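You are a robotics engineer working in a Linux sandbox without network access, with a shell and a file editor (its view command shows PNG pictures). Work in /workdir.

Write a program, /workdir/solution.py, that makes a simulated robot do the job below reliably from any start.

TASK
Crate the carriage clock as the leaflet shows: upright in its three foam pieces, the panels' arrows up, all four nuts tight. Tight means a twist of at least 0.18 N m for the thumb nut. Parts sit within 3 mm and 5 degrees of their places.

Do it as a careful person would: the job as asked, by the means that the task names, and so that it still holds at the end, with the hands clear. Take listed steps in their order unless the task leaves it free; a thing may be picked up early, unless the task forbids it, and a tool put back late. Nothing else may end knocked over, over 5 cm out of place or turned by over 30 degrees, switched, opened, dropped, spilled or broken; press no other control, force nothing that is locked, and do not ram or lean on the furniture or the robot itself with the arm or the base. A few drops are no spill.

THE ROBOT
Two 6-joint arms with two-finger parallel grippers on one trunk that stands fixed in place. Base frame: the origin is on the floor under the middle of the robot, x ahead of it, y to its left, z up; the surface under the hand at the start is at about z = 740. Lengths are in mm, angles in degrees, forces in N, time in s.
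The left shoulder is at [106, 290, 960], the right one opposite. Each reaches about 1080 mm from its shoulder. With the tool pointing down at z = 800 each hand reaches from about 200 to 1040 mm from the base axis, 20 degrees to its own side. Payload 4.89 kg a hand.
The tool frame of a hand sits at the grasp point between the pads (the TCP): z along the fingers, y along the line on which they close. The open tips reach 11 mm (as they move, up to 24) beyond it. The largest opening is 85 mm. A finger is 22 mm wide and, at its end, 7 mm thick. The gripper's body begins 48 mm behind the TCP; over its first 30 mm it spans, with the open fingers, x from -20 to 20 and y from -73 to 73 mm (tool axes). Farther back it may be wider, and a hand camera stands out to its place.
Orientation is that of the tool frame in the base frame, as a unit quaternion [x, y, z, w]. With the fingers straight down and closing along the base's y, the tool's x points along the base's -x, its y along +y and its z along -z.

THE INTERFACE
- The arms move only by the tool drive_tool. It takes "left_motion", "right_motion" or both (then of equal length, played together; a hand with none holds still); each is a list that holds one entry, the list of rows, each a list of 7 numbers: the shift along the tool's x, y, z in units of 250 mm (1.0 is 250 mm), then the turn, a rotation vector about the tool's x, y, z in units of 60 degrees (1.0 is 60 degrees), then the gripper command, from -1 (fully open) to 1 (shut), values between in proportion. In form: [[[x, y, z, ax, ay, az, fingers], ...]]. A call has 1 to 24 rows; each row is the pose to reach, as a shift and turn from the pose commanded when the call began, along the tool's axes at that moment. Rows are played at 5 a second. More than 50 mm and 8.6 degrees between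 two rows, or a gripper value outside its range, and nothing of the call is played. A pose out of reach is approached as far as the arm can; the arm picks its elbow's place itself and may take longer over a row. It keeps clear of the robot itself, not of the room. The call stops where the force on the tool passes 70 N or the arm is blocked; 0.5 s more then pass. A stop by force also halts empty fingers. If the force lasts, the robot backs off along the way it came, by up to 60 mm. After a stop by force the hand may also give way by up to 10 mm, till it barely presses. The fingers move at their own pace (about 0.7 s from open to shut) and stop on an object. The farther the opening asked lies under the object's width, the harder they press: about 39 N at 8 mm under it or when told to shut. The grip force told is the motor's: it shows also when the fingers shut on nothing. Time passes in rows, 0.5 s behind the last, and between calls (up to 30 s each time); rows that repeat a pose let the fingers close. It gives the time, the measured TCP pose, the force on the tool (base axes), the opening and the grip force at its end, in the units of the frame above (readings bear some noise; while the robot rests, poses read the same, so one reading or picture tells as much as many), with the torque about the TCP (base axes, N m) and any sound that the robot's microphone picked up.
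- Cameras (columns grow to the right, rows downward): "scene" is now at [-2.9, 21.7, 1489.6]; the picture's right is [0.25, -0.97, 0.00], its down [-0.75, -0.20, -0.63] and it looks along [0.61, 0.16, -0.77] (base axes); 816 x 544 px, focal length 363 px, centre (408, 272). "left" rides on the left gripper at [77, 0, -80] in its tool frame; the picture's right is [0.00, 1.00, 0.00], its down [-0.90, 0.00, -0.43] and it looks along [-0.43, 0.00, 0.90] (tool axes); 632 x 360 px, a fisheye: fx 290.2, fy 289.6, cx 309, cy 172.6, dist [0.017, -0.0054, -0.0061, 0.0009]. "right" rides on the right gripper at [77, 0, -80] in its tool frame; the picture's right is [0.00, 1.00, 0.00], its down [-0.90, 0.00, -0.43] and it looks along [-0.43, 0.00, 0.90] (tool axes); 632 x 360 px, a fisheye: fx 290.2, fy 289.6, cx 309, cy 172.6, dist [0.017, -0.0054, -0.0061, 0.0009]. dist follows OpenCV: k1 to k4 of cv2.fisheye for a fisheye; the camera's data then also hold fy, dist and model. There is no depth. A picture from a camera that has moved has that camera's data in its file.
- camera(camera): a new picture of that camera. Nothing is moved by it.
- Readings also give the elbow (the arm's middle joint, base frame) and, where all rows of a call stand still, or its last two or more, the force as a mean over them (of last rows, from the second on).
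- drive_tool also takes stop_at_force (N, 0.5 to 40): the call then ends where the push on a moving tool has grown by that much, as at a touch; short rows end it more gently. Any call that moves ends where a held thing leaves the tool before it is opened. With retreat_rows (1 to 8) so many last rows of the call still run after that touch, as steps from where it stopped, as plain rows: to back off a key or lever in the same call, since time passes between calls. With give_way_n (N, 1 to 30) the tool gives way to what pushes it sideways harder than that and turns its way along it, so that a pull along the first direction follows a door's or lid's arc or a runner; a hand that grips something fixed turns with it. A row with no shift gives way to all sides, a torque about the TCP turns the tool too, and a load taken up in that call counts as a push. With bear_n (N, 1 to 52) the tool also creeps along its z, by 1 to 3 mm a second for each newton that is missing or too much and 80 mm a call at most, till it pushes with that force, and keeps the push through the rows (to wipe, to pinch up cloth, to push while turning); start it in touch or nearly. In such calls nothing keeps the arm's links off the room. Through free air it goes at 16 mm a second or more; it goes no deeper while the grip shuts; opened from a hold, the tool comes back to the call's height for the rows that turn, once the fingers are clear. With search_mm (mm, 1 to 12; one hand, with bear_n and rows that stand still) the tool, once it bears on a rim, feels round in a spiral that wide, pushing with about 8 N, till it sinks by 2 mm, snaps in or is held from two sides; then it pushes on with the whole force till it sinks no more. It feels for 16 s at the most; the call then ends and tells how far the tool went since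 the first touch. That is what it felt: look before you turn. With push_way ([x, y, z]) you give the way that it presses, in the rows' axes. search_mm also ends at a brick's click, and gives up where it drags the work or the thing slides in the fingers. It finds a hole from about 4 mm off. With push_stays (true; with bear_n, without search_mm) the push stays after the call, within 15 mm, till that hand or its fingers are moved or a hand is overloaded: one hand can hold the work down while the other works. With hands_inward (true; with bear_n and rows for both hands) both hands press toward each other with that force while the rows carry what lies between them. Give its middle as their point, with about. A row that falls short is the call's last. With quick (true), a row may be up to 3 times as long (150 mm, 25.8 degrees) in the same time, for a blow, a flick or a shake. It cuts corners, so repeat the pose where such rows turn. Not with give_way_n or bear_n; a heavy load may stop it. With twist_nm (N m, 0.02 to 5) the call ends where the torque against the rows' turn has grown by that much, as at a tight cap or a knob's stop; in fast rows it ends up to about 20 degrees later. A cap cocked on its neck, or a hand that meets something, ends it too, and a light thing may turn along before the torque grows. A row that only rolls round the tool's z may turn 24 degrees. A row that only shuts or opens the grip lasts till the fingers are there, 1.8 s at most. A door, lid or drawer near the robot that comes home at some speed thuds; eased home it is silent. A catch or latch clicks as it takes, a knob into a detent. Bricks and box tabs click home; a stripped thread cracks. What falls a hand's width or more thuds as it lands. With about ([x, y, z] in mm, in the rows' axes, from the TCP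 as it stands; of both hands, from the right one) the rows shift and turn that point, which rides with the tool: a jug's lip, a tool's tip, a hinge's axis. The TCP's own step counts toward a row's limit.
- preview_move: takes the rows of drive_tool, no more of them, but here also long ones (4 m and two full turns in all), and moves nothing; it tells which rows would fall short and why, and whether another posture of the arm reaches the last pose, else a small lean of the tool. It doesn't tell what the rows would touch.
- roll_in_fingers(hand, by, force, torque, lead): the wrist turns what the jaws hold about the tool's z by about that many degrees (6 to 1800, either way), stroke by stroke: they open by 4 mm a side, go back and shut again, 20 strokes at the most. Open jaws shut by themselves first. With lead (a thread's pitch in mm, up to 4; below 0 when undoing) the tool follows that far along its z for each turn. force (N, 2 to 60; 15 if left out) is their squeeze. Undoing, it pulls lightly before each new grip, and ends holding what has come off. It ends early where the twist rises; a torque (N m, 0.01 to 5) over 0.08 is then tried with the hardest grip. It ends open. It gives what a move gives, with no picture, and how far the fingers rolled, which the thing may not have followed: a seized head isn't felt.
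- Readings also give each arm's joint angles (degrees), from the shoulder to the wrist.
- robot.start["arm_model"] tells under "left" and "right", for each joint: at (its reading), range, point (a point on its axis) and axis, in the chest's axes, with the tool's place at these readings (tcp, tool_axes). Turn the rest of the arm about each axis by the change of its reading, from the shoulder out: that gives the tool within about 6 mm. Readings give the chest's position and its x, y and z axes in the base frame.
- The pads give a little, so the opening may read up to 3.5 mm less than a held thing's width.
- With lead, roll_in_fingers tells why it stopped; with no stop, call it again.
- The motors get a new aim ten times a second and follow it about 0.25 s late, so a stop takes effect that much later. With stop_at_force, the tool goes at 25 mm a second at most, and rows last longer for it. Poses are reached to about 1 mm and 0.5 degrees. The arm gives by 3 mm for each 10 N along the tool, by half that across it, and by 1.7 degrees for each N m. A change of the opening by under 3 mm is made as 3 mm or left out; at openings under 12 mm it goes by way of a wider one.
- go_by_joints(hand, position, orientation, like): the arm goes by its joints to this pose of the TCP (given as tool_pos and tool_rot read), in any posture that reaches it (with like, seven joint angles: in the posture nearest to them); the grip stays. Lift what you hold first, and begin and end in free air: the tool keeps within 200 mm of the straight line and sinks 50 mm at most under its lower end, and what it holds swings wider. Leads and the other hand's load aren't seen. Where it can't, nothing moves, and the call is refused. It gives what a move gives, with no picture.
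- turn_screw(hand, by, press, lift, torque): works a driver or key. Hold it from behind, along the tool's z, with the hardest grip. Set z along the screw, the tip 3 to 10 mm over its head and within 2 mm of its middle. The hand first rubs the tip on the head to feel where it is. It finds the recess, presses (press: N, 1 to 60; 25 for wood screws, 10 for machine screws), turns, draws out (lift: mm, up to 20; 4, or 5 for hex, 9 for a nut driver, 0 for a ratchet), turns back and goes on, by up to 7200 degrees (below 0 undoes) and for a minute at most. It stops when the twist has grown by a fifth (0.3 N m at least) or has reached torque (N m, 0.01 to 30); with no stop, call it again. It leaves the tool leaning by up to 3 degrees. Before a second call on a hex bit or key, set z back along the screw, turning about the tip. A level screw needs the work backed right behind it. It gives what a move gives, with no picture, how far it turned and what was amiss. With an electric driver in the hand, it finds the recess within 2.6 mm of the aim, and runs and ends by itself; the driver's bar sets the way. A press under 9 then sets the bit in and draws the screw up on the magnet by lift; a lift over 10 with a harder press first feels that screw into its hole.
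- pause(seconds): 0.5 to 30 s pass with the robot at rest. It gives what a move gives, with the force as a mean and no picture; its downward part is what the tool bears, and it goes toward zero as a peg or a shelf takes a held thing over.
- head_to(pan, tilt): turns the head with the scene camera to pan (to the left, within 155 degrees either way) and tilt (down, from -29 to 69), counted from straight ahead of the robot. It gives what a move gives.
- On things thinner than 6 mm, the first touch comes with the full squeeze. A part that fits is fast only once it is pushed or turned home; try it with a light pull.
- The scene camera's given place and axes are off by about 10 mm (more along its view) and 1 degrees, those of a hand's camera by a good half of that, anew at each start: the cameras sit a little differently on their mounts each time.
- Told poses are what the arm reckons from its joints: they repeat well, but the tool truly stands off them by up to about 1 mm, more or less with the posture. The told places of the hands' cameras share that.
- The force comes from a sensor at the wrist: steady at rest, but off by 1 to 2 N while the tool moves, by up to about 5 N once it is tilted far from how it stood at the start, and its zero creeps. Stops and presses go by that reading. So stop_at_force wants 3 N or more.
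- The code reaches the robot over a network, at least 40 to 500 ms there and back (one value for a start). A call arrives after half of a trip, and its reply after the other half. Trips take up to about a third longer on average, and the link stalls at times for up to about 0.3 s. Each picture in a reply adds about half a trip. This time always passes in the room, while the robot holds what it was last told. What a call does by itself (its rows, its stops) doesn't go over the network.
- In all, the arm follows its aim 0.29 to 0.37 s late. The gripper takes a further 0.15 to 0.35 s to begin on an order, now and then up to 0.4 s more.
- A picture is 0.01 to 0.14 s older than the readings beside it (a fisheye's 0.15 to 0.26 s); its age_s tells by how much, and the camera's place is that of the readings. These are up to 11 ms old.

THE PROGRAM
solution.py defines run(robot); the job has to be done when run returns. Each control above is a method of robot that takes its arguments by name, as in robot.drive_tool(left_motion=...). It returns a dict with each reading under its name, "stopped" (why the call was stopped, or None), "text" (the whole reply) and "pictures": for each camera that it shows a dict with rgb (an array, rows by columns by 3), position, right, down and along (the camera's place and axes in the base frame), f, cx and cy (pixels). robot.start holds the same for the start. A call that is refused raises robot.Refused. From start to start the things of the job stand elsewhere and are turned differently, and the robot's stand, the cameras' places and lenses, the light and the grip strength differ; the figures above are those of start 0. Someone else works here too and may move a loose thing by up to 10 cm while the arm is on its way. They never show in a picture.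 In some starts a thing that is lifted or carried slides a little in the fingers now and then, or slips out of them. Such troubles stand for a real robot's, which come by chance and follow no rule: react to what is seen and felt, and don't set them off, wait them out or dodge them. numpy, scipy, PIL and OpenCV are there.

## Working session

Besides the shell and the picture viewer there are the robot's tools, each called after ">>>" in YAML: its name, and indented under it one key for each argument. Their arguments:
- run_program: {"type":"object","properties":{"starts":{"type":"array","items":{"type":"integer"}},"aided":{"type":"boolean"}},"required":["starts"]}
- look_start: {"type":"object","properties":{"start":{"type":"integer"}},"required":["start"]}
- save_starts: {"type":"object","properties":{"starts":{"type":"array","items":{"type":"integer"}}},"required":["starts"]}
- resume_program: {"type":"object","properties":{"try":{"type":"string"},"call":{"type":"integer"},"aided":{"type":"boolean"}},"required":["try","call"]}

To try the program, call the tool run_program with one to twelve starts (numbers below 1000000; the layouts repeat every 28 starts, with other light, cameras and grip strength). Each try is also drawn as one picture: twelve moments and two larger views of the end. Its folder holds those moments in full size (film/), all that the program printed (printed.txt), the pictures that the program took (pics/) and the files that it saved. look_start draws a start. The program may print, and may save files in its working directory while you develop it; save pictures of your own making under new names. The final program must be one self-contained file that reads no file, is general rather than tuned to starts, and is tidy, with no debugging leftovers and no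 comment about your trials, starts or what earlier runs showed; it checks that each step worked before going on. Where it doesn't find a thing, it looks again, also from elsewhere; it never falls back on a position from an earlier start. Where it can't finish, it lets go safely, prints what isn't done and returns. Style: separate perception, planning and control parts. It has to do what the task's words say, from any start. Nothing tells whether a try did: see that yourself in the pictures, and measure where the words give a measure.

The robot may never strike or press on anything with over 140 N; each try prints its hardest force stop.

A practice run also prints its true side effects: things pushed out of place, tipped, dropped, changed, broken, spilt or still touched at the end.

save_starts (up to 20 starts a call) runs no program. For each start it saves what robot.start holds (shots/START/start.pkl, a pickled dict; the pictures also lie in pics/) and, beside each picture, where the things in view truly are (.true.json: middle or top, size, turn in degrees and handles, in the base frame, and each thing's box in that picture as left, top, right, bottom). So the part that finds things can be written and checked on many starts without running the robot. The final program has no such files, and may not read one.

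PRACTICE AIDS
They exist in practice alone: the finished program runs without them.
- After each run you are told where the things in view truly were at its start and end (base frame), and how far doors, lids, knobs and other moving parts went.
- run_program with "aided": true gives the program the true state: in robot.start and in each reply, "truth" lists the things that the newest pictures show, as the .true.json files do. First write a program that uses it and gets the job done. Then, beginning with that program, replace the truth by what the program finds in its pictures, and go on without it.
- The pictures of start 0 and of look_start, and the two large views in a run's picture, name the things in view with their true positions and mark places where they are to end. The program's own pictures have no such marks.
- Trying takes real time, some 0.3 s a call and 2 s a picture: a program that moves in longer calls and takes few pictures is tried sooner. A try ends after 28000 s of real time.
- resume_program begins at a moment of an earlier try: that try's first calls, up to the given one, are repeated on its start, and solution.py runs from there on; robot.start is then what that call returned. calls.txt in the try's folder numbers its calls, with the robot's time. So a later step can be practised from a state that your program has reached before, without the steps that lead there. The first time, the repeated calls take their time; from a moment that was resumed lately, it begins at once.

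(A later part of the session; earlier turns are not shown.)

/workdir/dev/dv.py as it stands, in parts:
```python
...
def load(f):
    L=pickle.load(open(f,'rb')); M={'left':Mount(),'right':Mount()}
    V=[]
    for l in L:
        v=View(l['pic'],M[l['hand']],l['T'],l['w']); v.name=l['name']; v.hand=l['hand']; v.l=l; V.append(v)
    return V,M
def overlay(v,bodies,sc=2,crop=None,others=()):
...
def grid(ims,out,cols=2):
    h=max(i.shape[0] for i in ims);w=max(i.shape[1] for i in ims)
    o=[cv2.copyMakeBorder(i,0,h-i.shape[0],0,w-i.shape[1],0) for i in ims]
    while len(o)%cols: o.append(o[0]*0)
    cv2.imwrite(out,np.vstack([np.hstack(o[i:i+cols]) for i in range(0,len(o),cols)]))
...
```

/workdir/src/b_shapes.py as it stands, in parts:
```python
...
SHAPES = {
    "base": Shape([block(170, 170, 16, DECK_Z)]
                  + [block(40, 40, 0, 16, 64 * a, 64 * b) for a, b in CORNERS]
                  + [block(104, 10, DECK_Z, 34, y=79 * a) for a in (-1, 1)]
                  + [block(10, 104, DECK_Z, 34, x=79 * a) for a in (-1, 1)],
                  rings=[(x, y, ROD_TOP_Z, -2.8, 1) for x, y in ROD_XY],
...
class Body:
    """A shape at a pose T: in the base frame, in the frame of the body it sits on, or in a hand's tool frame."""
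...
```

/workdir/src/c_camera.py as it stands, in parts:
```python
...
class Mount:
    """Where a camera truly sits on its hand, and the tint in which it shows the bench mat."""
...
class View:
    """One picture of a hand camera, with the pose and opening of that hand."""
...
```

```bash
cd /workdir && ls runs | tail -20 && for s in 14; do sed 's/np.float64(\([^)]*\))/\1/g' runs/012_start$s/log.txt | cut -c1-190; done
```

```text
010_start22
010_start23
011_start24
011_start25
011_start26
011_start27
011_start28
011_start29
011_start30
011_start31
011_start32
011_start34
011_start35
011_start36
012_start1
012_start12
012_start14
012_start23
012_start6
012_start9
   #1 drive l  13 t 3.5 [399.6, 599.8, 1059.6] F [0.1, -0.4, 0.2] M [0.07, 0.01, -0.02] w 85.3 0.0  
  view 1 l
  view 2 r
   #4 drive l  6 t 7.0 [510.3, 600.6, 1059.9] F [0.5, 0.0, 0.6] M [-0.01, 0.04, 0.0] w 85.3 0.1  
  view 3 l
  view 4 r
   #7 drive l  6 t 10.5 [640.4, 599.6, 1060.1] F [0.0, 0.2, 0.7] M [-0.04, -0.02, 0.0] w 85.3 0.0  
  view 5 l
  view 6 r
   #10 drive l  7 t 14.3 [779.9, 600.9, 1060.2] F [-0.5, 0.4, 0.1] M [-0.06, -0.07, 0.0] w 85.3 0.0  
  view 7 l
  view 8 r
   #13 drive l  8 t 18.2 [780.0, 389.3, 1060.2] F [-0.2, 0.3, 0.3] M [-0.05, -0.03, 0.01] w 85.3 0.0  
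  view 9 l
  view 10 r
   #16 drive l  7 t 21.9 [639.9, 390.3, 1059.6] F [0.9, 0.2, 0.4] M [-0.02, 0.1, 0.0] w 85.3 0.0  
  view 11 l
  view 12 r
   #19 drive l  6 t 25.5 [510.1, 389.7, 1059.5] F [1.0, 0.5, 0.4] M [-0.06, 0.11, 0.02] w 85.3 0.0  
  view 13 l
  view 14 r
   #22 drive l  6 t 29.0 [400.2, 389.9, 1060.0] F [0.2, 0.0, 0.1] M [0.01, 0.04, 0.0] w 85.3 0.1  
  view 15 l
  view 16 r
   #25 drive l  8 t 32.9 [399.9, 179.7, 1059.9] F [-0.1, 0.7, 0.3] M [-0.1, 0.01, 0.0] w 85.3 0.0  
  view 17 l
  view 18 r
   #28 drive l  6 t 36.5 [509.6, 180.5, 1059.6] F [0.3, 0.2, 0.5] M [-0.05, 0.03, 0.01] w 85.3 0.0  
  view 19 l
  view 20 r
   #31 drive l  6 t 40.0 [640.7, 179.0, 1059.5] F [0.0, 0.0, 0.4] M [0.0, -0.01, -0.01] w 85.3 0.1  
  view 21 l
  view 22 r
   #34 drive l  7 t 43.7 [779.8, 179.9, 1060.7] F [-0.5, -0.3, 0.2] M [0.03, -0.07, 0.01] w 85.3 0.1  
  view 23 l
  view 24 r
   #37 drive l  18 t 49.6 [401.2, 701.0, 1080.9] F [0.2, -0.3, 0.4] M [0.07, 0.01, 0.0] w 85.3 0.1  
FOUND lacking {'post': 1} low []
   #38 drive l  18 t 84.3 [399.7, 500.2, 1059.7] F [0.2, 0.1, 0.4] M [-0.01, 0.03, 0.01] w 85.3 0.0  
  view 25 l
  view 26 r
   #41 drive l  6 t 87.8 [510.6, 499.4, 1060.2] F [0.3, 0.1, 0.5] M [-0.03, 0.03, 0.01] w 85.3 0.1  
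  view 27 l
  view 28 r
   #44 drive l  6 t 91.4 [639.4, 499.8, 1059.3] F [0.0, 0.3, 0.4] M [-0.04, -0.02, 0.0] w 85.3 0.0  
  view 29 l
  view 30 r
   #47 drive l  7 t 95.1 [780.1, 500.3, 1060.9] F [-0.3, -0.1, -0.1] M [0.01, -0.06, 0.0] w 85.3 0.0  
  view 31 l
  view 32 r
   #50 drive l  8 t 99.0 [779.9, 289.8, 1059.6] F [-0.1, 0.6, -0.2] M [-0.09, -0.01, 0.01] w 85.3 0.0  
  view 33 l
  view 34 r
   #53 drive l  7 t 102.8 [640.3, 291.3, 1060.5] F [0.8, -0.1, 0.1] M [0.03, 0.11, 0.0] w 85.3 0.1  
  view 35 l
  view 36 r
   #56 drive l  6 t 106.3 [509.4, 289.8, 1060.8] F [0.8, 0.1, 0.6] M [0.0, 0.09, -0.02] w 85.3 0.0  
  view 37 l
  view 38 r
   #59 drive l  6 t 109.8 [400.4, 290.2, 1060.4] F [0.7, -0.4, 0.5] M [0.05, 0.08, 0.0] w 85.3 0.0  
  view 39 l
  view 40 r
   #62 drive l  8 t 113.8 [399.8, 80.3, 1060.8] F [0.1, 0.4, 0.3] M [-0.05, 0.04, 0.02] w 85.3 0.0  
  view 41 l
  view 42 r
   #65 drive l  6 t 117.3 [510.2, 80.3, 1060.2] F [0.4, 0.2, 0.9] M [-0.04, 0.01, -0.01] w 85.3 0.1  
  view 43 l
  view 44 r
   #68 drive l  6 t 120.8 [639.6, 80.2, 1060.1] F [-0.3, -0.1, 0.5] M [0.01, -0.07, 0.0] w 85.3 0.1  
  view 45 l
  view 46 r
   #71 drive l  7 t 124.6 [779.8, 79.6, 1059.4] F [-0.2, -0.2, 0.6] M [0.03, -0.03, 0.01] w 85.3 0.0  
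  view 47 l
  view 48 r
   #74 drive l  20 t 130.9 [401.5, 701.0, 1080.9] F [0.3, -0.6, 0.2] M [0.1, 0.02, 0.01] w 85.3 0.0  
FOUND lacking {'post': 1} low []
===== 0 cradle call 74 t 130.9 real 281
== plan post left bench [560. 630. 755.] [609  17 762] tilt 87 lean 75 heading 75 open 48 48 cost 0
   #75 drive l  19 t 165.8 [681.4, 92.1, 968.8] F [-0.1, 0.2, 0.3] M [-0.04, -0.01, 0.01] w 85.3 0.1  
  view 49 l
  crate [0.67] 806 [-0.53  0.32 -0.25 -0.09 -0.09  0.08]
   #77 drive l  17 t 170.9 [640.9, -43.3, 955.9] F [0.7, 0.5, 0.6] M [-0.08, 0.07, 0.07] w 48.3 0.1  
   #78 drive l  9 t 173.8 [641.5, -43.7, 862.1] F [0.3, 0.5, 1.1] M [-0.11, 0.0, 0.05] w 48.3 0.1  
  view 50 l
  track post [0.77] [ 0.42 -0.5   0.27 -0.14  0.08  0.42]
   #80 drive l {'stop_at_force': 4.0} 2 t 177.7 [625.5, -22.5, 817.0] F [0.7, -0.2, 0.9] M [-0.01, 0.04, 0.06] w 48.3 0.2  
  view 51 l
  track post [0.78] [-0.01 -0.23  0.18 -0.05 -0.02  0.06]
   #82 drive l {'stop_at_force': 4.0} 8 t 181.5 [613.1, -7.0, 780.4] F [0.5, -0.2, 0.4] M [0.02, 0.04, 0.04] w 48.3 0.0  
  short [ 0.23 -0.36 -0.37]
   #83 drive l  2 t 183.4 [613.1, -7.1, 780.3] F [0.3, -0.2, 0.6] M [-0.02, 0.03, 0.04] w 29.9 33.9  
   #84 drive l {'stop_at_force': 25} 4 t 185.7 [612.8, -6.7, 812.9] F [0.8, 0.2, -0.3] M [-0.02, 0.09, 0.04] w 29.9 33.2  
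  view 52 l
  load post [0.8] [-0.96 -0.    0.01  0.1  -0.52 -0.21]
   #86 drive l  7 t 189.1 [613.2, -6.9, 971.0] F [0.2, 0.4, -0.5] M [-0.05, 0.05, 0.05] w 29.9 33.6  
   #87 drive l  19 t 193.9 [539.4, 631.3, 970.2] F [0.1, -0.7, -0.7] M [0.11, -0.01, 0.05] w 29.9 33.7  
   #88 drive l  11 t 197.2 [537.7, 630.2, 800.4] F [-0.1, -0.2, -0.5] M [0.03, -0.01, 0.05] w 29.9 33.7  
  view 53 l
  load post [0.69, 0.65, 0.65, 0.65] [-0.89  0.    1.41  0.09  3.32  0.06]
   #90 drive l {'stop_at_force': 3} 14 t 200.9 [535.5, 629.8, 781.0] F [-1.2, -0.8, 2.2] M [0.06, -0.16, 0.03] w 29.9 34.3 stopped in row 10 (left hand): the force on the tool changed by as 
  stands [-0.21 -0.2   4.63]
   #91 drive l  2 t 202.8 [535.6, 629.6, 780.1] F [-0.4, 0.0, 0.3] M [0.0, -0.05, 0.02] w 47.6 0.0  
   #92 drive l  11 t 206.0 [535.3, 629.4, 840.2] F [-0.2, -0.4, -0.6] M [0.05, -0.04, 0.02] w 47.6 0.1  
== plan cradle left slot [639 298 756] tilt 0 lean 0 heading 0 open 15 15 cost 1.44
   #93 drive l  18 t 210.9 [638.6, 297.5, 873.9] F [-0.2, -0.3, 0.6] M [0.03, -0.02, 0.04] w 15.0 0.1  
  view 54 l
  track cradle [0.82] [ 1.62 -0.83 -0.62  0.02  0.   -0.05]
   #95 drive l {'stop_at_force': 4.0} 2 t 214.8 [640.3, 300.7, 820.6] F [0.0, 0.0, 0.5] M [-0.02, -0.01, 0.03] w 15.0 0.0  
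  view 55 l
  track cradle [0.81] [ 0.06 -0.2   0.05  0.04 -0.    0.  ]
   #97 drive l {'stop_at_force': 4.0} 8 t 218.7 [640.7, 299.9, 778.9] F [0.1, -0.6, 0.5] M [0.09, 0.02, 0.05] w 15.0 0.1  
  short [-0.17 -0.13 -0.19]
   #98 drive l  2 t 221.0 [640.6, 299.9, 778.8] F [0.0, -0.6, 0.5] M [0.08, -0.01, 0.04] w 42.2 0.1  
   #99 drive l {'stop_at_force': 25} 4 t 223.3 [640.2, 299.7, 810.6] F [0.3, -0.2, -0.5] M [0.01, 0.04, 0.01] w 42.2 0.1  
  view 56 l
  load cradle [0.75] [-0.24  0.3  -1.97 -0.03  0.09  0.07]
   #101 drive l  16 t 228.4 [725.1, 94.0, 964.5] F [0.2, -0.1, 0.3] M [0.0, 0.03, 0.03] w 40.8 0.1  {'heard': 'thud'}
   #102 drive l  6 t 230.7 [725.0, 94.8, 835.1] F [0.2, -0.2, 0.6] M [0.01, 0.04, 0.03] w 40.8 0.0  
  view 57 l
  load cradle [0.0, -0.04, -0.04, -0.04] [-0.61 -0.19  1.03  0.04  0.98  0.33]
   #104 drive l  2 t 233.7 [725.0, 94.8, 835.3] F [0.1, -0.2, 0.7] M [0.0, 0.02, 0.03] w 15.0 0.0  
SETBACK insert the cradle left the fingers
   #105 drive l  8 t 236.3 [724.1, 95.8, 1010.0] F [0.4, -0.3, -0.2] M [0.03, 0.06, -0.01] w 15.0 0.1  
  view 58 l
   #107 drive l  14 t 240.8 [716.9, 144.2, 1000.4] F [0.0, -0.1, 0.0] M [0.02, 0.0, 0.02] w 15.0 0.1  
  view 59 l
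   #109 drive l  9 t 244.3 [655.6, 152.1, 1019.6] F [0.2, -0.2, 0.2] M [0.04, 0.03, 0.01] w 15.0 0.1  
  view 60 l
   #111 drive l  9 t 247.8 [684.5, 94.9, 969.4] F [-0.2, -0.2, 0.1] M [0.03, -0.01, 0.02] w 15.0 0.1  
  view 61 l
   #113 drive l  9 t 251.3 [656.2, 36.7, 1020.6] F [0.2, -0.1, -0.1] M [-0.02, 0.05, 0.02] w 15.0 0.0  
  view 62 l
   #115 drive l  9 t 254.9 [715.9, 45.7, 999.9] F [-0.2, -0.3, 0.1] M [0.02, -0.03, 0.02] w 15.0 0.1  
  view 63 l
FOUND lacking {'post': 1} low []
== plan cradle left slot [636 298 755] tilt 0 lean 0 heading -0 open 15 15 cost 1.43
   #117 drive l  20 t 274.7 [635.9, 298.1, 873.4] F [-0.1, -0.2, 0.6] M [0.01, -0.01, 0.03] w 15.0 0.0  
  view 64 l
  track cradle [0.8] [-1.26 -1.28  0.87  0.02 -0.    0.07]
   #119 drive l {'stop_at_force': 4.0} 2 t 278.6 [637.1, 297.5, 820.1] F [0.2, 0.0, 0.6] M [0.01, 0.03, 0.05] w 15.0 0.0  
  view 65 l
  track cradle [0.77] [ 0.24 -0.14  0.35  0.03 -0.02 -0.04]
   #121 drive l {'stop_at_force': 4.0} 8 t 282.5 [638.3, 296.3, 779.3] F [-0.2, 0.0, 0.8] M [-0.01, -0.02, 0.02] w 15.0 0.0  
  short [-0.84 -0.83 -0.55]
   #122 drive l  2 t 284.6 [638.3, 296.3, 779.2] F [-0.3, 0.0, 0.9] M [-0.01, -0.03, 0.02] w 42.2 0.1  
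   #123 drive l {'stop_at_force': 25} 4 t 286.9 [637.2, 296.3, 810.8] F [0.3, -0.2, -0.7] M [0.03, 0.03, 0.0] w 42.2 0.1  
  view 66 l
  load cradle [0.75] [-0.21  0.12 -2.    0.17 -0.    0.09]
   #125 drive l  16 t 291.9 [725.7, 95.8, 966.2] F [0.2, 0.0, -0.2] M [-0.02, 0.04, 0.01] w 42.2 0.1  
   #126 drive l  6 t 294.2 [726.3, 94.8, 835.8] F [0.3, -0.1, 0.2] M [0.0, 0.05, 0.04] w 42.2 0.1  
  view 67 l
  load cradle [0.73] [ 0.05  0.01 -0.02  0.03 -0.14  0.03]
  crate [0.62] 392 [-0.69  0.5   0.23 -0.09 -0.02  0.03]
  off 1.07
   #128 drive l  5 t 297.1 [725.2, 95.4, 825.6] F [0.0, 0.0, 0.1] M [-0.01, 0.01, 0.02] w 42.2 0.1  
  view 68 l
  load cradle [0.73] [ 0.    0.04  0.02  0.07  0.06 -0.  ]
  crate [0.56, 0.23, 0.04] 247 [ 0.24 -0.06  0.4  -0.1  -0.01  0.03]
  off 0.91
   #130 drive l  5 t 300.1 [725.7, 94.8, 821.0] F [-0.2, -0.4, 0.3] M [0.04, -0.04, 0.03] w 42.2 0.1  
  view 69 l
  load cradle [0.74] [ 0.01  0.03 -0.01  0.04 -0.01  0.02]
  crate [0.55, 0.2, 0.09] 378 [-0.24  0.04  0.26 -0.1  -0.01 -0.03]
  off 0.34
   #132 drive l {'stop_at_force': 4} 13 t 304.8 [726.1, 94.9, 804.1] F [-0.2, -0.1, 2.2] M [0.02, 0.03, 0.03] w 42.5 0.1  
  height -0.17
   #133 drive l  2 t 307.2 [725.8, 94.7, 802.8] F [0.0, -0.3, 0.6] M [0.05, 0.02, 0.02] w 14.3 0.1  
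   #134 drive l  11 t 310.5 [725.8, 95.0, 863.0] F [0.4, -0.2, -0.2] M [0.03, 0.05, 0.0] w 14.3 0.1  
  view 70 l
  crate [0.69] 923 [ 0.17 -0.2   0.15 -0.11 -0.01  0.01]
  track cradle [0.76] [-0.04 -0.01 -0.06 -0.06  0.17  0.01]
  result cradle [ 0.06  0.02 -0.69 -0.21  0.34  0.11]
  crate [0.69] 922 [-0.   -0.    0.15 -0.11 -0.01  0.  ]
  seated cradle [ 0.1   0.04 -0.63 -0.16  0.16  0.09]
===== 1 clock call 135 t 310.5 real 471
== plan clock left slot [913 432 776] tilt 0 lean 0 heading 92 open 68 68 cost 3.51
   #136 drive l  6 t 313.9 [724.8, 96.2, 946.9] F [0.1, -0.1, -0.2] M [0.0, 0.02, 0.0] w 68.0 0.0  
   #137 drive l  16 t 318.2 [725.7, 432.2, 944.7] F [0.4, -0.9, 0.2] M [0.12, 0.03, 0.01] w 68.0 0.0  
   #138 drive l  8 t 320.8 [913.4, 433.7, 891.7] F [-0.3, -0.3, 0.3] M [0.04, -0.04, 0.01] w 68.0 0.0  
  view 71 l
  track clock [0.62, 0.6, 0.53] [-0.4  -1.15  0.33 -0.01 -0.   -2.27]
   #140 drive l {'stop_at_force': 4.0} 2 t 324.8 [913.2, 431.7, 839.9] F [0.3, -0.2, 0.1] M [0.02, 0.04, 0.04] w 68.0 0.1  
  view 72 l
  track clock [0.18, 0.15, 0.1] [ 0.17 -0.11  0.33 -0.01 -0.   -0.28]
   #142 drive l  7 t 328.3 [912.8, 432.0, 900.0] F [0.3, -0.2, -0.5] M [0.03, 0.03, -0.01] w 68.0 0.0  
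SETBACK fetch the clock is not where it was
   #143 drive l  8 t 331.0 [724.6, 432.4, 900.2] F [0.6, 0.0, 0.5] M [0.0, 0.09, 0.01] w 68.0 0.0  
   #144 drive l  15 t 335.0 [725.1, 432.0, 1010.1] F [-0.1, -0.3, -0.2] M [0.04, -0.02, -0.01] w 68.0 0.0  
  view 73 l
   #146 drive l  14 t 339.5 [725.2, 481.1, 999.8] F [0.3, -0.4, 0.1] M [0.06, 0.03, 0.01] w 68.0 0.0  
  view 74 l
   #148 drive l  9 t 343.0 [724.5, 489.8, 1020.0] F [0.2, -0.4, 0.1] M [0.05, 0.04, 0.0] w 68.0 0.2  
  view 75 l
   #150 drive l  9 t 346.6 [725.8, 431.2, 969.7] F [-0.1, -0.1, 0.5] M [0.0, -0.01, 0.01] w 68.0 0.1  
  view 76 l
   #152 drive l  10 t 350.3 [724.0, 374.7, 1020.3] F [0.2, 0.1, -0.5] M [-0.01, 0.05, 0.0] w 68.0 0.1  
  view 77 l
   #154 drive l  9 t 353.8 [724.9, 382.4, 999.6] F [0.4, -0.4, 0.5] M [0.06, 0.07, 0.01] w 68.0 0.1  
  view 78 l
FOUND lacking {'post': 1} low []
== plan clock left slot [963 462 775] tilt 0 lean -15 heading 88 open 68 68 cost 8.26
   #156 drive l  16 t 370.3 [962.1, 434.9, 889.4] F [-0.6, 0.0, 0.4] M [-0.02, -0.09, 0.0] w 68.0 0.0  
  view 79 l
  track clock [0.7] [-1.96  0.1   0.38  0.02 -0.    0.22]
   #158 drive l {'stop_at_force': 4.0} 2 t 374.2 [961.7, 449.6, 839.7] F [-0.1, 0.1, 0.4] M [-0.02, -0.02, 0.02] w 68.0 0.1  
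  view 80 l
  track clock [0.67, 0.65, 0.59] [-0.   -0.55  1.16  0.04 -0.01 -0.35]
   #160 drive l {'stop_at_force': 4.0} 7 t 378.3 [962.1, 459.3, 799.9] F [0.0, 0.1, 1.0] M [-0.04, 0.0, 0.03] w 68.0 0.0  
  short [ 0.1  -0.34 -0.06]
   #161 drive l  2 t 381.0 [962.1, 459.2, 799.8] F [-1.0, -0.5, 0.4] M [0.01, -0.09, 0.01] w 47.9 33.7  
   #162 drive l {'stop_at_force': 25} 4 t 383.4 [962.4, 459.9, 831.9] F [0.1, 0.1, -3.3] M [-0.02, 0.01, 0.0] w 47.9 34.0  
  view 81 l
  load clock [0.53, 0.49, 0.41, 0.43] [-1.34 -0.33  1.18  0.03 -1.26 -0.29]
   #164 drive l  14 t 388.1 [723.8, 459.9, 988.3] F [0.4, -0.1, -3.0] M [0.01, 0.04, 0.03] w 47.9 33.3  
   #165 drive l  19 t 393.0 [718.6, 95.5, 988.4] F [0.1, 0.1, -3.4] M [-0.01, 0.02, 0.02] w 47.9 33.5  
   #166 drive l  6 t 395.2 [721.5, 95.6, 884.0] F [-0.2, -0.4, -2.9] M [0.04, -0.01, 0.05] w 47.9 33.5  
  view 82 l
  load clock [0.19, 0.26, 0.41, 0.34] [ 0.55 -0.23  2.97 -0.17 -0.13  0.62]
  crate [0.69] 724 [ 0.27  0.13  0.33  0.06 -0.13  0.08]
  off 1.55
   #168 drive l  5 t 398.2 [720.1, 95.6, 873.5] F [-0.5, -0.5, -2.5] M [0.06, -0.04, 0.05] w 47.9 33.6  
  view 83 l
  load clock [0.25, 0.28, 0.21, 0.3] [-2.55  0.15  2.76 -0.    4.93  1.  ]
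  crate [0.7] 693 [-0.18  0.13  0.06  0.06 -0.15 -0.1 ]
  off 0.4
   #170 drive l {'stop_at_force': 4} 16 t 403.4 [720.2, 95.6, 840.9] F [-0.2, -0.1, -1.7] M [-0.04, -0.08, 0.03] w 47.9 33.6 stopped in row 16 (left hand): the force on the tool changed by a
  height 1.51
   #171 drive l  2 t 405.7 [720.2, 95.7, 841.0] F [-0.3, -0.3, 0.3] M [0.04, -0.04, 0.04] w 68.3 0.1  
   #172 drive l  11 t 408.9 [720.3, 95.5, 901.1] F [-0.3, -0.5, -0.4] M [0.07, -0.06, 0.02] w 68.3 0.1  
  view 84 l
  crate [0.66] 838 [-0.18 -0.43 -0.08  0.01 -0.09  0.06]
  track clock [0.57, 0.57, 0.46] [ 2.48  0.54 -0.69 -0.15 -2.21 -0.11]
  result clock [ 2.37 -0.3  -1.55 -0.17 -2.27  0.04]
  crate [0.67] 841 [-0.02  0.01 -0.08  0.02 -0.11 -0.02]
  seated clock [ 0.27 -0.92 -0.84 -0.05 -0.33  0.05]
===== 2 collar call 173 t 408.9 real 580
== plan collar left slot [791 465 765] tilt 0 lean 0 heading -6 open 24 24 cost 5.83
   #174 drive l  17 t 414.7 [725.3, 465.6, 948.2] F [0.1, -0.7, 0.4] M [0.11, -0.01, 0.01] w 24.5 0.0  
   #175 drive l  5 t 416.8 [792.0, 464.8, 903.7] F [0.0, 0.0, 0.4] M [-0.01, 0.0, 0.03] w 24.5 0.1  
  view 85 l
  track collar [0.79] [-0.03  0.01  1.05  0.02  0.   -0.1 ]
   #177 drive l {'stop_at_force': 4.0} 2 t 420.6 [791.3, 465.5, 851.4] F [-0.1, -0.3, 0.6] M [0.02, -0.02, 0.03] w 24.5 0.1  
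  view 86 l
  track collar [0.8] [ 0.06  0.    0.29  0.03  0.   -0.01]
   #179 drive l {'stop_at_force': 4.0} 7 t 424.4 [791.6, 466.4, 809.4] F [0.1, -0.2, 0.5] M [0.02, 0.03, 0.03] w 24.5 0.0  
  short [-0.02  0.68  0.19]
   #180 drive l  2 t 426.5 [791.4, 466.4, 810.1] F [0.3, 0.1, 0.6] M [-0.01, 0.04, 0.02] w 41.1 0.0  
   #181 drive l {'stop_at_force': 25} 4 t 428.8 [791.5, 466.3, 841.1] F [-0.1, -0.3, -0.6] M [0.04, -0.01, 0.01] w 41.1 0.1  
  view 87 l
  load collar [0.68, 0.64, 0.64, 0.64] [-0.42 -0.07  0.93 -0.04  0.56 -0.05]
   #183 drive l  12 t 433.1 [725.5, 466.0, 998.1] F [0.3, 0.1, -0.1] M [-0.01, 0.05, 0.0] w 41.1 0.0  
   #184 drive l  20 t 438.2 [723.9, 96.0, 944.8] F [0.1, 0.0, 0.2] M [0.0, 0.01, 0.03] w 41.1 0.0  
  view 88 l
  load collar [0.73] [ 0.19  0.27 -0.09  0.13 -0.12  0.1 ]
  crate [0.65] 560 [-0.23  0.62  0.17 -0.01  0.   -0.04]
  off 1.85
   #186 drive l  5 t 441.2 [725.1, 95.5, 934.7] F [0.0, -0.1, 0.3] M [0.02, -0.01, 0.03] w 41.1 0.1  
  view 89 l
  load collar [0.75] [-0.02  0.14  0.03  0.14  0.03 -0.01]
  crate [0.64] 552 [-0.25  0.16  0.28 -0.   -0.01  0.04]
  off 0.73
   #188 drive l {'stop_at_force': 4} 15 t 447.4 [725.1, 96.2, 870.8] F [0.3, -0.5, 2.1] M [0.04, 0.11, 0.03] w 41.1 0.1  
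  height 0.39
   #189 drive l  2 t 449.6 [724.9, 96.3, 869.8] F [0.1, 0.2, 0.4] M [-0.03, 0.01, 0.03] w 24.5 0.1  
   #190 drive l  11 t 452.9 [725.1, 96.2, 930.1] F [0.3, -0.3, -0.1] M [0.04, 0.02, 0.0] w 24.5 0.1  
  view 90 l
  crate [0.71] 827 [ 0.06 -0.1   0.54  0.01  0.02 -0.03]
  track collar [0.85] [-0.05 -0.04 -0.01 -0.07  0.07 -0.01]
  result collar [-0.88  0.37 -0.17 -0.18  0.28 -0.07]
  crate [0.71] 827 [ 0.02 -0.02  0.59  0.02  0.01  0.  ]
  seated collar [-0.86  0.45 -0.2  -0.09  0.23 -0.06]
   #192 drive l  4 t 455.7 [724.8, 96.0, 947.0] F [0.2, -0.3, -0.8] M [0.04, 0.02, 0.01] w 24.5 0.1  
   #193 drive l  19 t 460.5 [398.0, 697.9, 1082.6] F [0.3, -0.2, -0.1] M [0.05, 0.02, 0.01] w 24.5 0.0  
END t 460.5 real 631
```

```bash
cd /workdir && cat dev/dv.py dev/show.py dev/py dev/build.py && ls runs/012_start14 | head -20
```

```text
import sys,pickle,json,time,glob
sys.path.insert(0,'/workdir/src'); sys.path.insert(0,'/workdir/dev')
from c_camera import *
np.set_printoptions(suppress=True,precision=2,linewidth=170)
KIND={'crate base':'base','foam cradle':'cradle','foam collar':'collar','foam pad':'pad','carriage clock':'clock','corner post':'post','side panel':'panel','crate top':'top','clamp bar':'bar'}
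def truth_list(s):
    T={}
    for c in ['scene','left','right']:
        for t in json.load(open(f'/workdir/shots/{s%28}/pics/000_{c}.true.json'))['things']: T[(t['name'],tuple(t['centre']))]=t
    return list(T.values())
def truth_bodies(tl,tilted=False):
    B=[]
    for t in tl:
        k=KIND[t['name']]
        if t['tilt'] and not tilted: continue
        c=t['centre']; B.append(Body(k,flat_pose(c[0],c[1],c[2] if k=='post' else t['foot_top_z'][0],t['yaw'])))
    return B
def load(f):
    L=pickle.load(open(f,'rb')); M={'left':Mount(),'right':Mount()}
    V=[]
    for l in L:
        v=View(l['pic'],M[l['hand']],l['T'],l['w']); v.name=l['name']; v.hand=l['hand']; v.l=l; V.append(v)
    return V,M
def overlay(v,bodies,sc=2,crop=None,others=()):
    im=cv2.resize(v.rgb[:,:,::-1].copy(),None,fx=sc,fy=sc,interpolation=cv2.INTER_CUBIC)
    for b in bodies:
        if b.only_in not in (None,v): continue
        m=match_edges(b,v,list(bodies)+list(others),2)
        if m is None: continue
        for p,a in zip(v.project(m.points),m.agreement()):
            q=((p+.5)*sc-.5)*16
            cv2.circle(im,(int(q[0]),int(q[1])),14,(0,255,0) if a>.4 else (255,0,255),-1,cv2.LINE_AA,4)
    if crop is not None: x0,y0,x1,y1=[int(c*sc) for c in crop]; im=im[y0:y1,x0:x1].copy()
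    cv2.putText(im,str(getattr(v,'name','')),(5,20),0,.6,(0,255,255),2)
    return im
def grid(ims,out,cols=2):
    h=max(i.shape[0] for i in ims);w=max(i.shape[1] for i in ims)
    o=[cv2.copyMakeBorder(i,0,h-i.shape[0],0,w-i.shape[1],0) for i in ims]
    while len(o)%cols: o.append(o[0]*0)
    cv2.imwrite(out,np.vstack([np.hstack(o[i:i+cols]) for i in range(0,len(o),cols)]))
def rect(v,T,half,res=0.25,dots=10):
    g=np.arange(-half,half,res)+res/2; X,Y=np.meshgrid(g,-g)
    uv=v.project(apply(T,np.stack([X,Y,0*X],-1))).astype(np.float32)
    o=cv2.remap(np.ascontiguousarray(v.rgb[:,:,::-1]),uv[...,0],uv[...,1],cv2.INTER_CUBIC)
    if dots:
      for k in range(-int(half//dots)*dots,int(half),dots):
        for a in range(-int(half//dots)*dots,int(half),dots):
            cv2.circle(o,(int((k+half)/res),int((half-a)/res)),1,(255,0,0) if a and k else (0,0,255),-1)
    return o
def dims(ms,kind):
    """least squares on the plane coordinates of a shape"""
    rows=[];keys={}
    for m in ms:
        if m.body.kind!=kind: continue
        s=m.body.shape; g=m.gradient@m.body.pose_in(m.view)[:3,:3]
        w=step_weight(m.strengths)*np.exp(-.5*(m.offsets/1.5)**2); k=w.argmax(1)
        for i,ix in enumerate(m.index):
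            if s.bulge[ix] or np.allclose(s.normals[ix,0],s.normals[ix,1]): continue
            r={}
            for n in s.normals[ix]:
                ax=int(np.abs(n).argmax()); c=round(s.points[ix,ax],2); sg=1 if ax==2 else np.sign(c)
                key=('xyz'[ax],float(c if ax==2 else abs(c))); keys.setdefault(key,len(keys)); r[keys[key]]=g[i,ax]*sg
            rows.append((r,m.offsets[i,k[i]],w[i,k[i]]))
    A=np.zeros((len(rows),len(keys)));b=np.array([r[1] for r in rows]);w=np.array([r[2] for r in rows])
    for i,r in enumerate(rows):
        for k,x in r[0].items(): A[i,k]=x
    H=A.T*w@A+np.eye(len(keys))*.3; x=np.linalg.solve(H,A.T*w@b); sd=np.sqrt(np.diag(np.linalg.inv(H)))
    print(kind,' '.join('%s%g>%.1f(%.1f)'%(k[0],k[1],k[1]+x[i],sd[i]) for k,i in sorted(keys.items())))
def lens_check(ms,B,M):
    """joint linear solve incl. focal scale, cx, cy, k1"""
    nb=len(B); A=[];y=[];W=[]
    for m in ms:
        v=m.view; J=np.zeros((len(m.index),6*nb+10)); k=B.index(m.body)
        J[:,6*k:6*k+6]=twist_rows(m.body.pose_in(v),m.points,m.gradient); J[:,6*nb:6*nb+6]=-twist_rows(v.camera,m.points,m.gradient)
        px=v.project(m.points); tan=unit(v.project(m.points+.5*m.body.shape.tangents[m.index]@m.body.T[:3,:3].T)-px); n=tan[:,::-1]*(-1,1)
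        d=px-v.lens.middle; r2=(d**2).sum(1)/290**2
        J[:,-4]=(n*d).sum(1)/100; J[:,-3:-1]=n; J[:,-1]=(n*d).sum(1)*r2/100
        w=step_weight(m.strengths)*np.exp(-.5*(m.offsets/1.)**2); p=(np.arange(len(J)),w.argmax(1))
        A.append(J);y.append(m.offsets[p]);W.append(w[p])
    A=np.vstack(A);y=np.concatenate(y);W=np.concatenate(W)
    P=1/np.concatenate([np.tile([30,30,.05,.01,.01,20],nb),MOUNT_SPREAD,[1,3,3,1]])**2
    H=A.T*W@A+np.diag(P); x=np.linalg.solve(H,A.T*W@y)
    print('lens f%,cx,cy,k1%',x[-4:],'sd',np.sqrt(np.diag(np.linalg.inv(H)))[-4:],'mount',x[-10:-4],'rms',np.sqrt((W*y*y).sum()/W.sum()),np.sqrt((W*(y-A@x)**2).sum()/W.sum()))
SURVEYS={int(d.split('start')[1])%28:d for d in sorted(glob.glob('/workdir/runs/005_*'))+sorted(glob.glob('/workdir/runs/01[01]_*'))}
"""show.py RUNDIR n1 n2 ... [-s scale] [-c cols] [-r raw]: overlay dumps into /tmp/a.png"""
from dv import *
def load_dump(f):
    rgb,lens,mT,tool,w,bs=pickle.load(open(f,'rb'))
    v=View.__new__(View); v.rgb=rgb; v.lens=Lens.__new__(Lens); v.lens.__dict__=lens; v.mount=Mount(); v.mount.T=mT; v.tool=tool; v.opening=w; v.name=f.split('/')[-1][:-4]
    return v,[Body(k,T,oh) for k,T,oh in bs if k in SHAPES]
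def get(d,n): return load_dump(glob.glob(f'/workdir/runs/{d}/v{int(n):03d}_*.pkl')[0])
if __name__=='__main__':
    a=sys.argv[1:]; o={'-s':'1.5','-c':'2','-r':'0','-x':''}
    for k in o:
        if k in a: i=a.index(k); o[k]=a[i+1]; del a[i:i+2]
    ims=[];d=None
    for n in a:
        if '_' in n: d=n; continue
        v,B=get(d,n); ims.append(overlay(v,B if o['-r']=='0' else [],float(o['-s']),eval(o['-x']) if o['-x'] else None))
    grid(ims,'/tmp/a.png',int(o['-c']))
#!/bin/bash
cd /workdir; PYTHONDONTWRITEBYTECODE=1 PYTHONPATH=/workdir/dev:/workdir/src:$PYTHONPATH exec python "$@"
"""build.py [--final] [extra.py ...]: concatenate src modules (+ dev extras) into solution.py"""
import sys,glob,re,os
final='--final' in sys.argv
extras=[a for a in sys.argv[1:] if not a.startswith('--')]
out=[]
for f in sorted(glob.glob('/workdir/src/[a-z]_*.py'))+extras:
    s=open(f).read()
    s=re.sub(r'^from (?:[a-z]_\w+) import \*\n+','',s,flags=re.M)
    if final: s=''.join(l for l in s.splitlines(True) if not l.rstrip().endswith('# dev'))
    out.append(s.strip('\n')+'\n')
open('/workdir/solution.py','w').write('\n\n'.join(out))
compile(open('/workdir/solution.py').read(),'solution.py','exec')
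print('built',sum(o.count('\n') for o in out),'lines')
calls.txt
film
film.png
log.txt
pics
printed.txt
solution.py
state_00.pkl
state_01.pkl
state_02.pkl
state_end.pkl
v001.pkl
v002.pkl
v003.pkl
v004.pkl
v005.pkl
v006.pkl
v007.pkl
v008.pkl
v009.pkl
```

```bash
cd /workdir && cat > dev/show.py <<'EOF'
"""show.py RUNDIR n1 n2 ... [-s scale] [-c cols] [-r 1 raw] [-x crop]: overlay dumps into /tmp/a.png"""
from dv import *
def get(d,n):
    if not d[0].isdigit() or '_' not in d: raise ValueError(d)
    D=pickle.load(open(f'/workdir/runs/{d}/v{int(n):03d}.pkl','rb'))
    m=Mount(); m.T,m.tint=D['mount']; v=View(D['pic'],m,D['tool'],D['w']); v.name=f'{d}:{n}'
    return v,[Body(k,T,oh) for k,T,oh in D['bodies'] if k in SHAPES]
if __name__=='__main__':
    a=sys.argv[1:]; o={'-s':'1.5','-c':'2','-r':'0','-x':''}
    for k in o:
        if k in a: i=a.index(k); o[k]=a[i+1]; del a[i:i+2]
    ims=[];d=None
    for n in a:
        if '_' in n: d=n.replace('_','_start') if 'start' not in n else n; continue
        v,B=get(d,n); ims.append(overlay(v,B if o['-r']=='0' else [],float(o['-s']),eval(o['-x']) if o['-x'] else None))
    grid(ims,'/tmp/a.png',int(o['-c']))
EOF
cat > dev/lg <<'EOF'
#!/bin/bash
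# lg RUN START [from-pattern] : compact log
sed -e 's/np.float64(\([^)]*\))/\1/g' -e 's/stop_at_force/saf/; s/the force on the tool changed by as much as was asked/TOUCH/; s/stopped in row \([0-9]*\) ([a-z]* hand):/r\1/; s/ M \[[^]]*\]//; s/, / /g' /workdir/runs/$1_start$2/log.txt | sed -n "/${3:-=====}/,\$p" | cut -c1-${W:-170}
EOF
chmod +x dev/lg; dev/py dev/show.py 012_14 71 72 80 81 82 84 -s 1.5 -c 2
```

```text
(no output)
```

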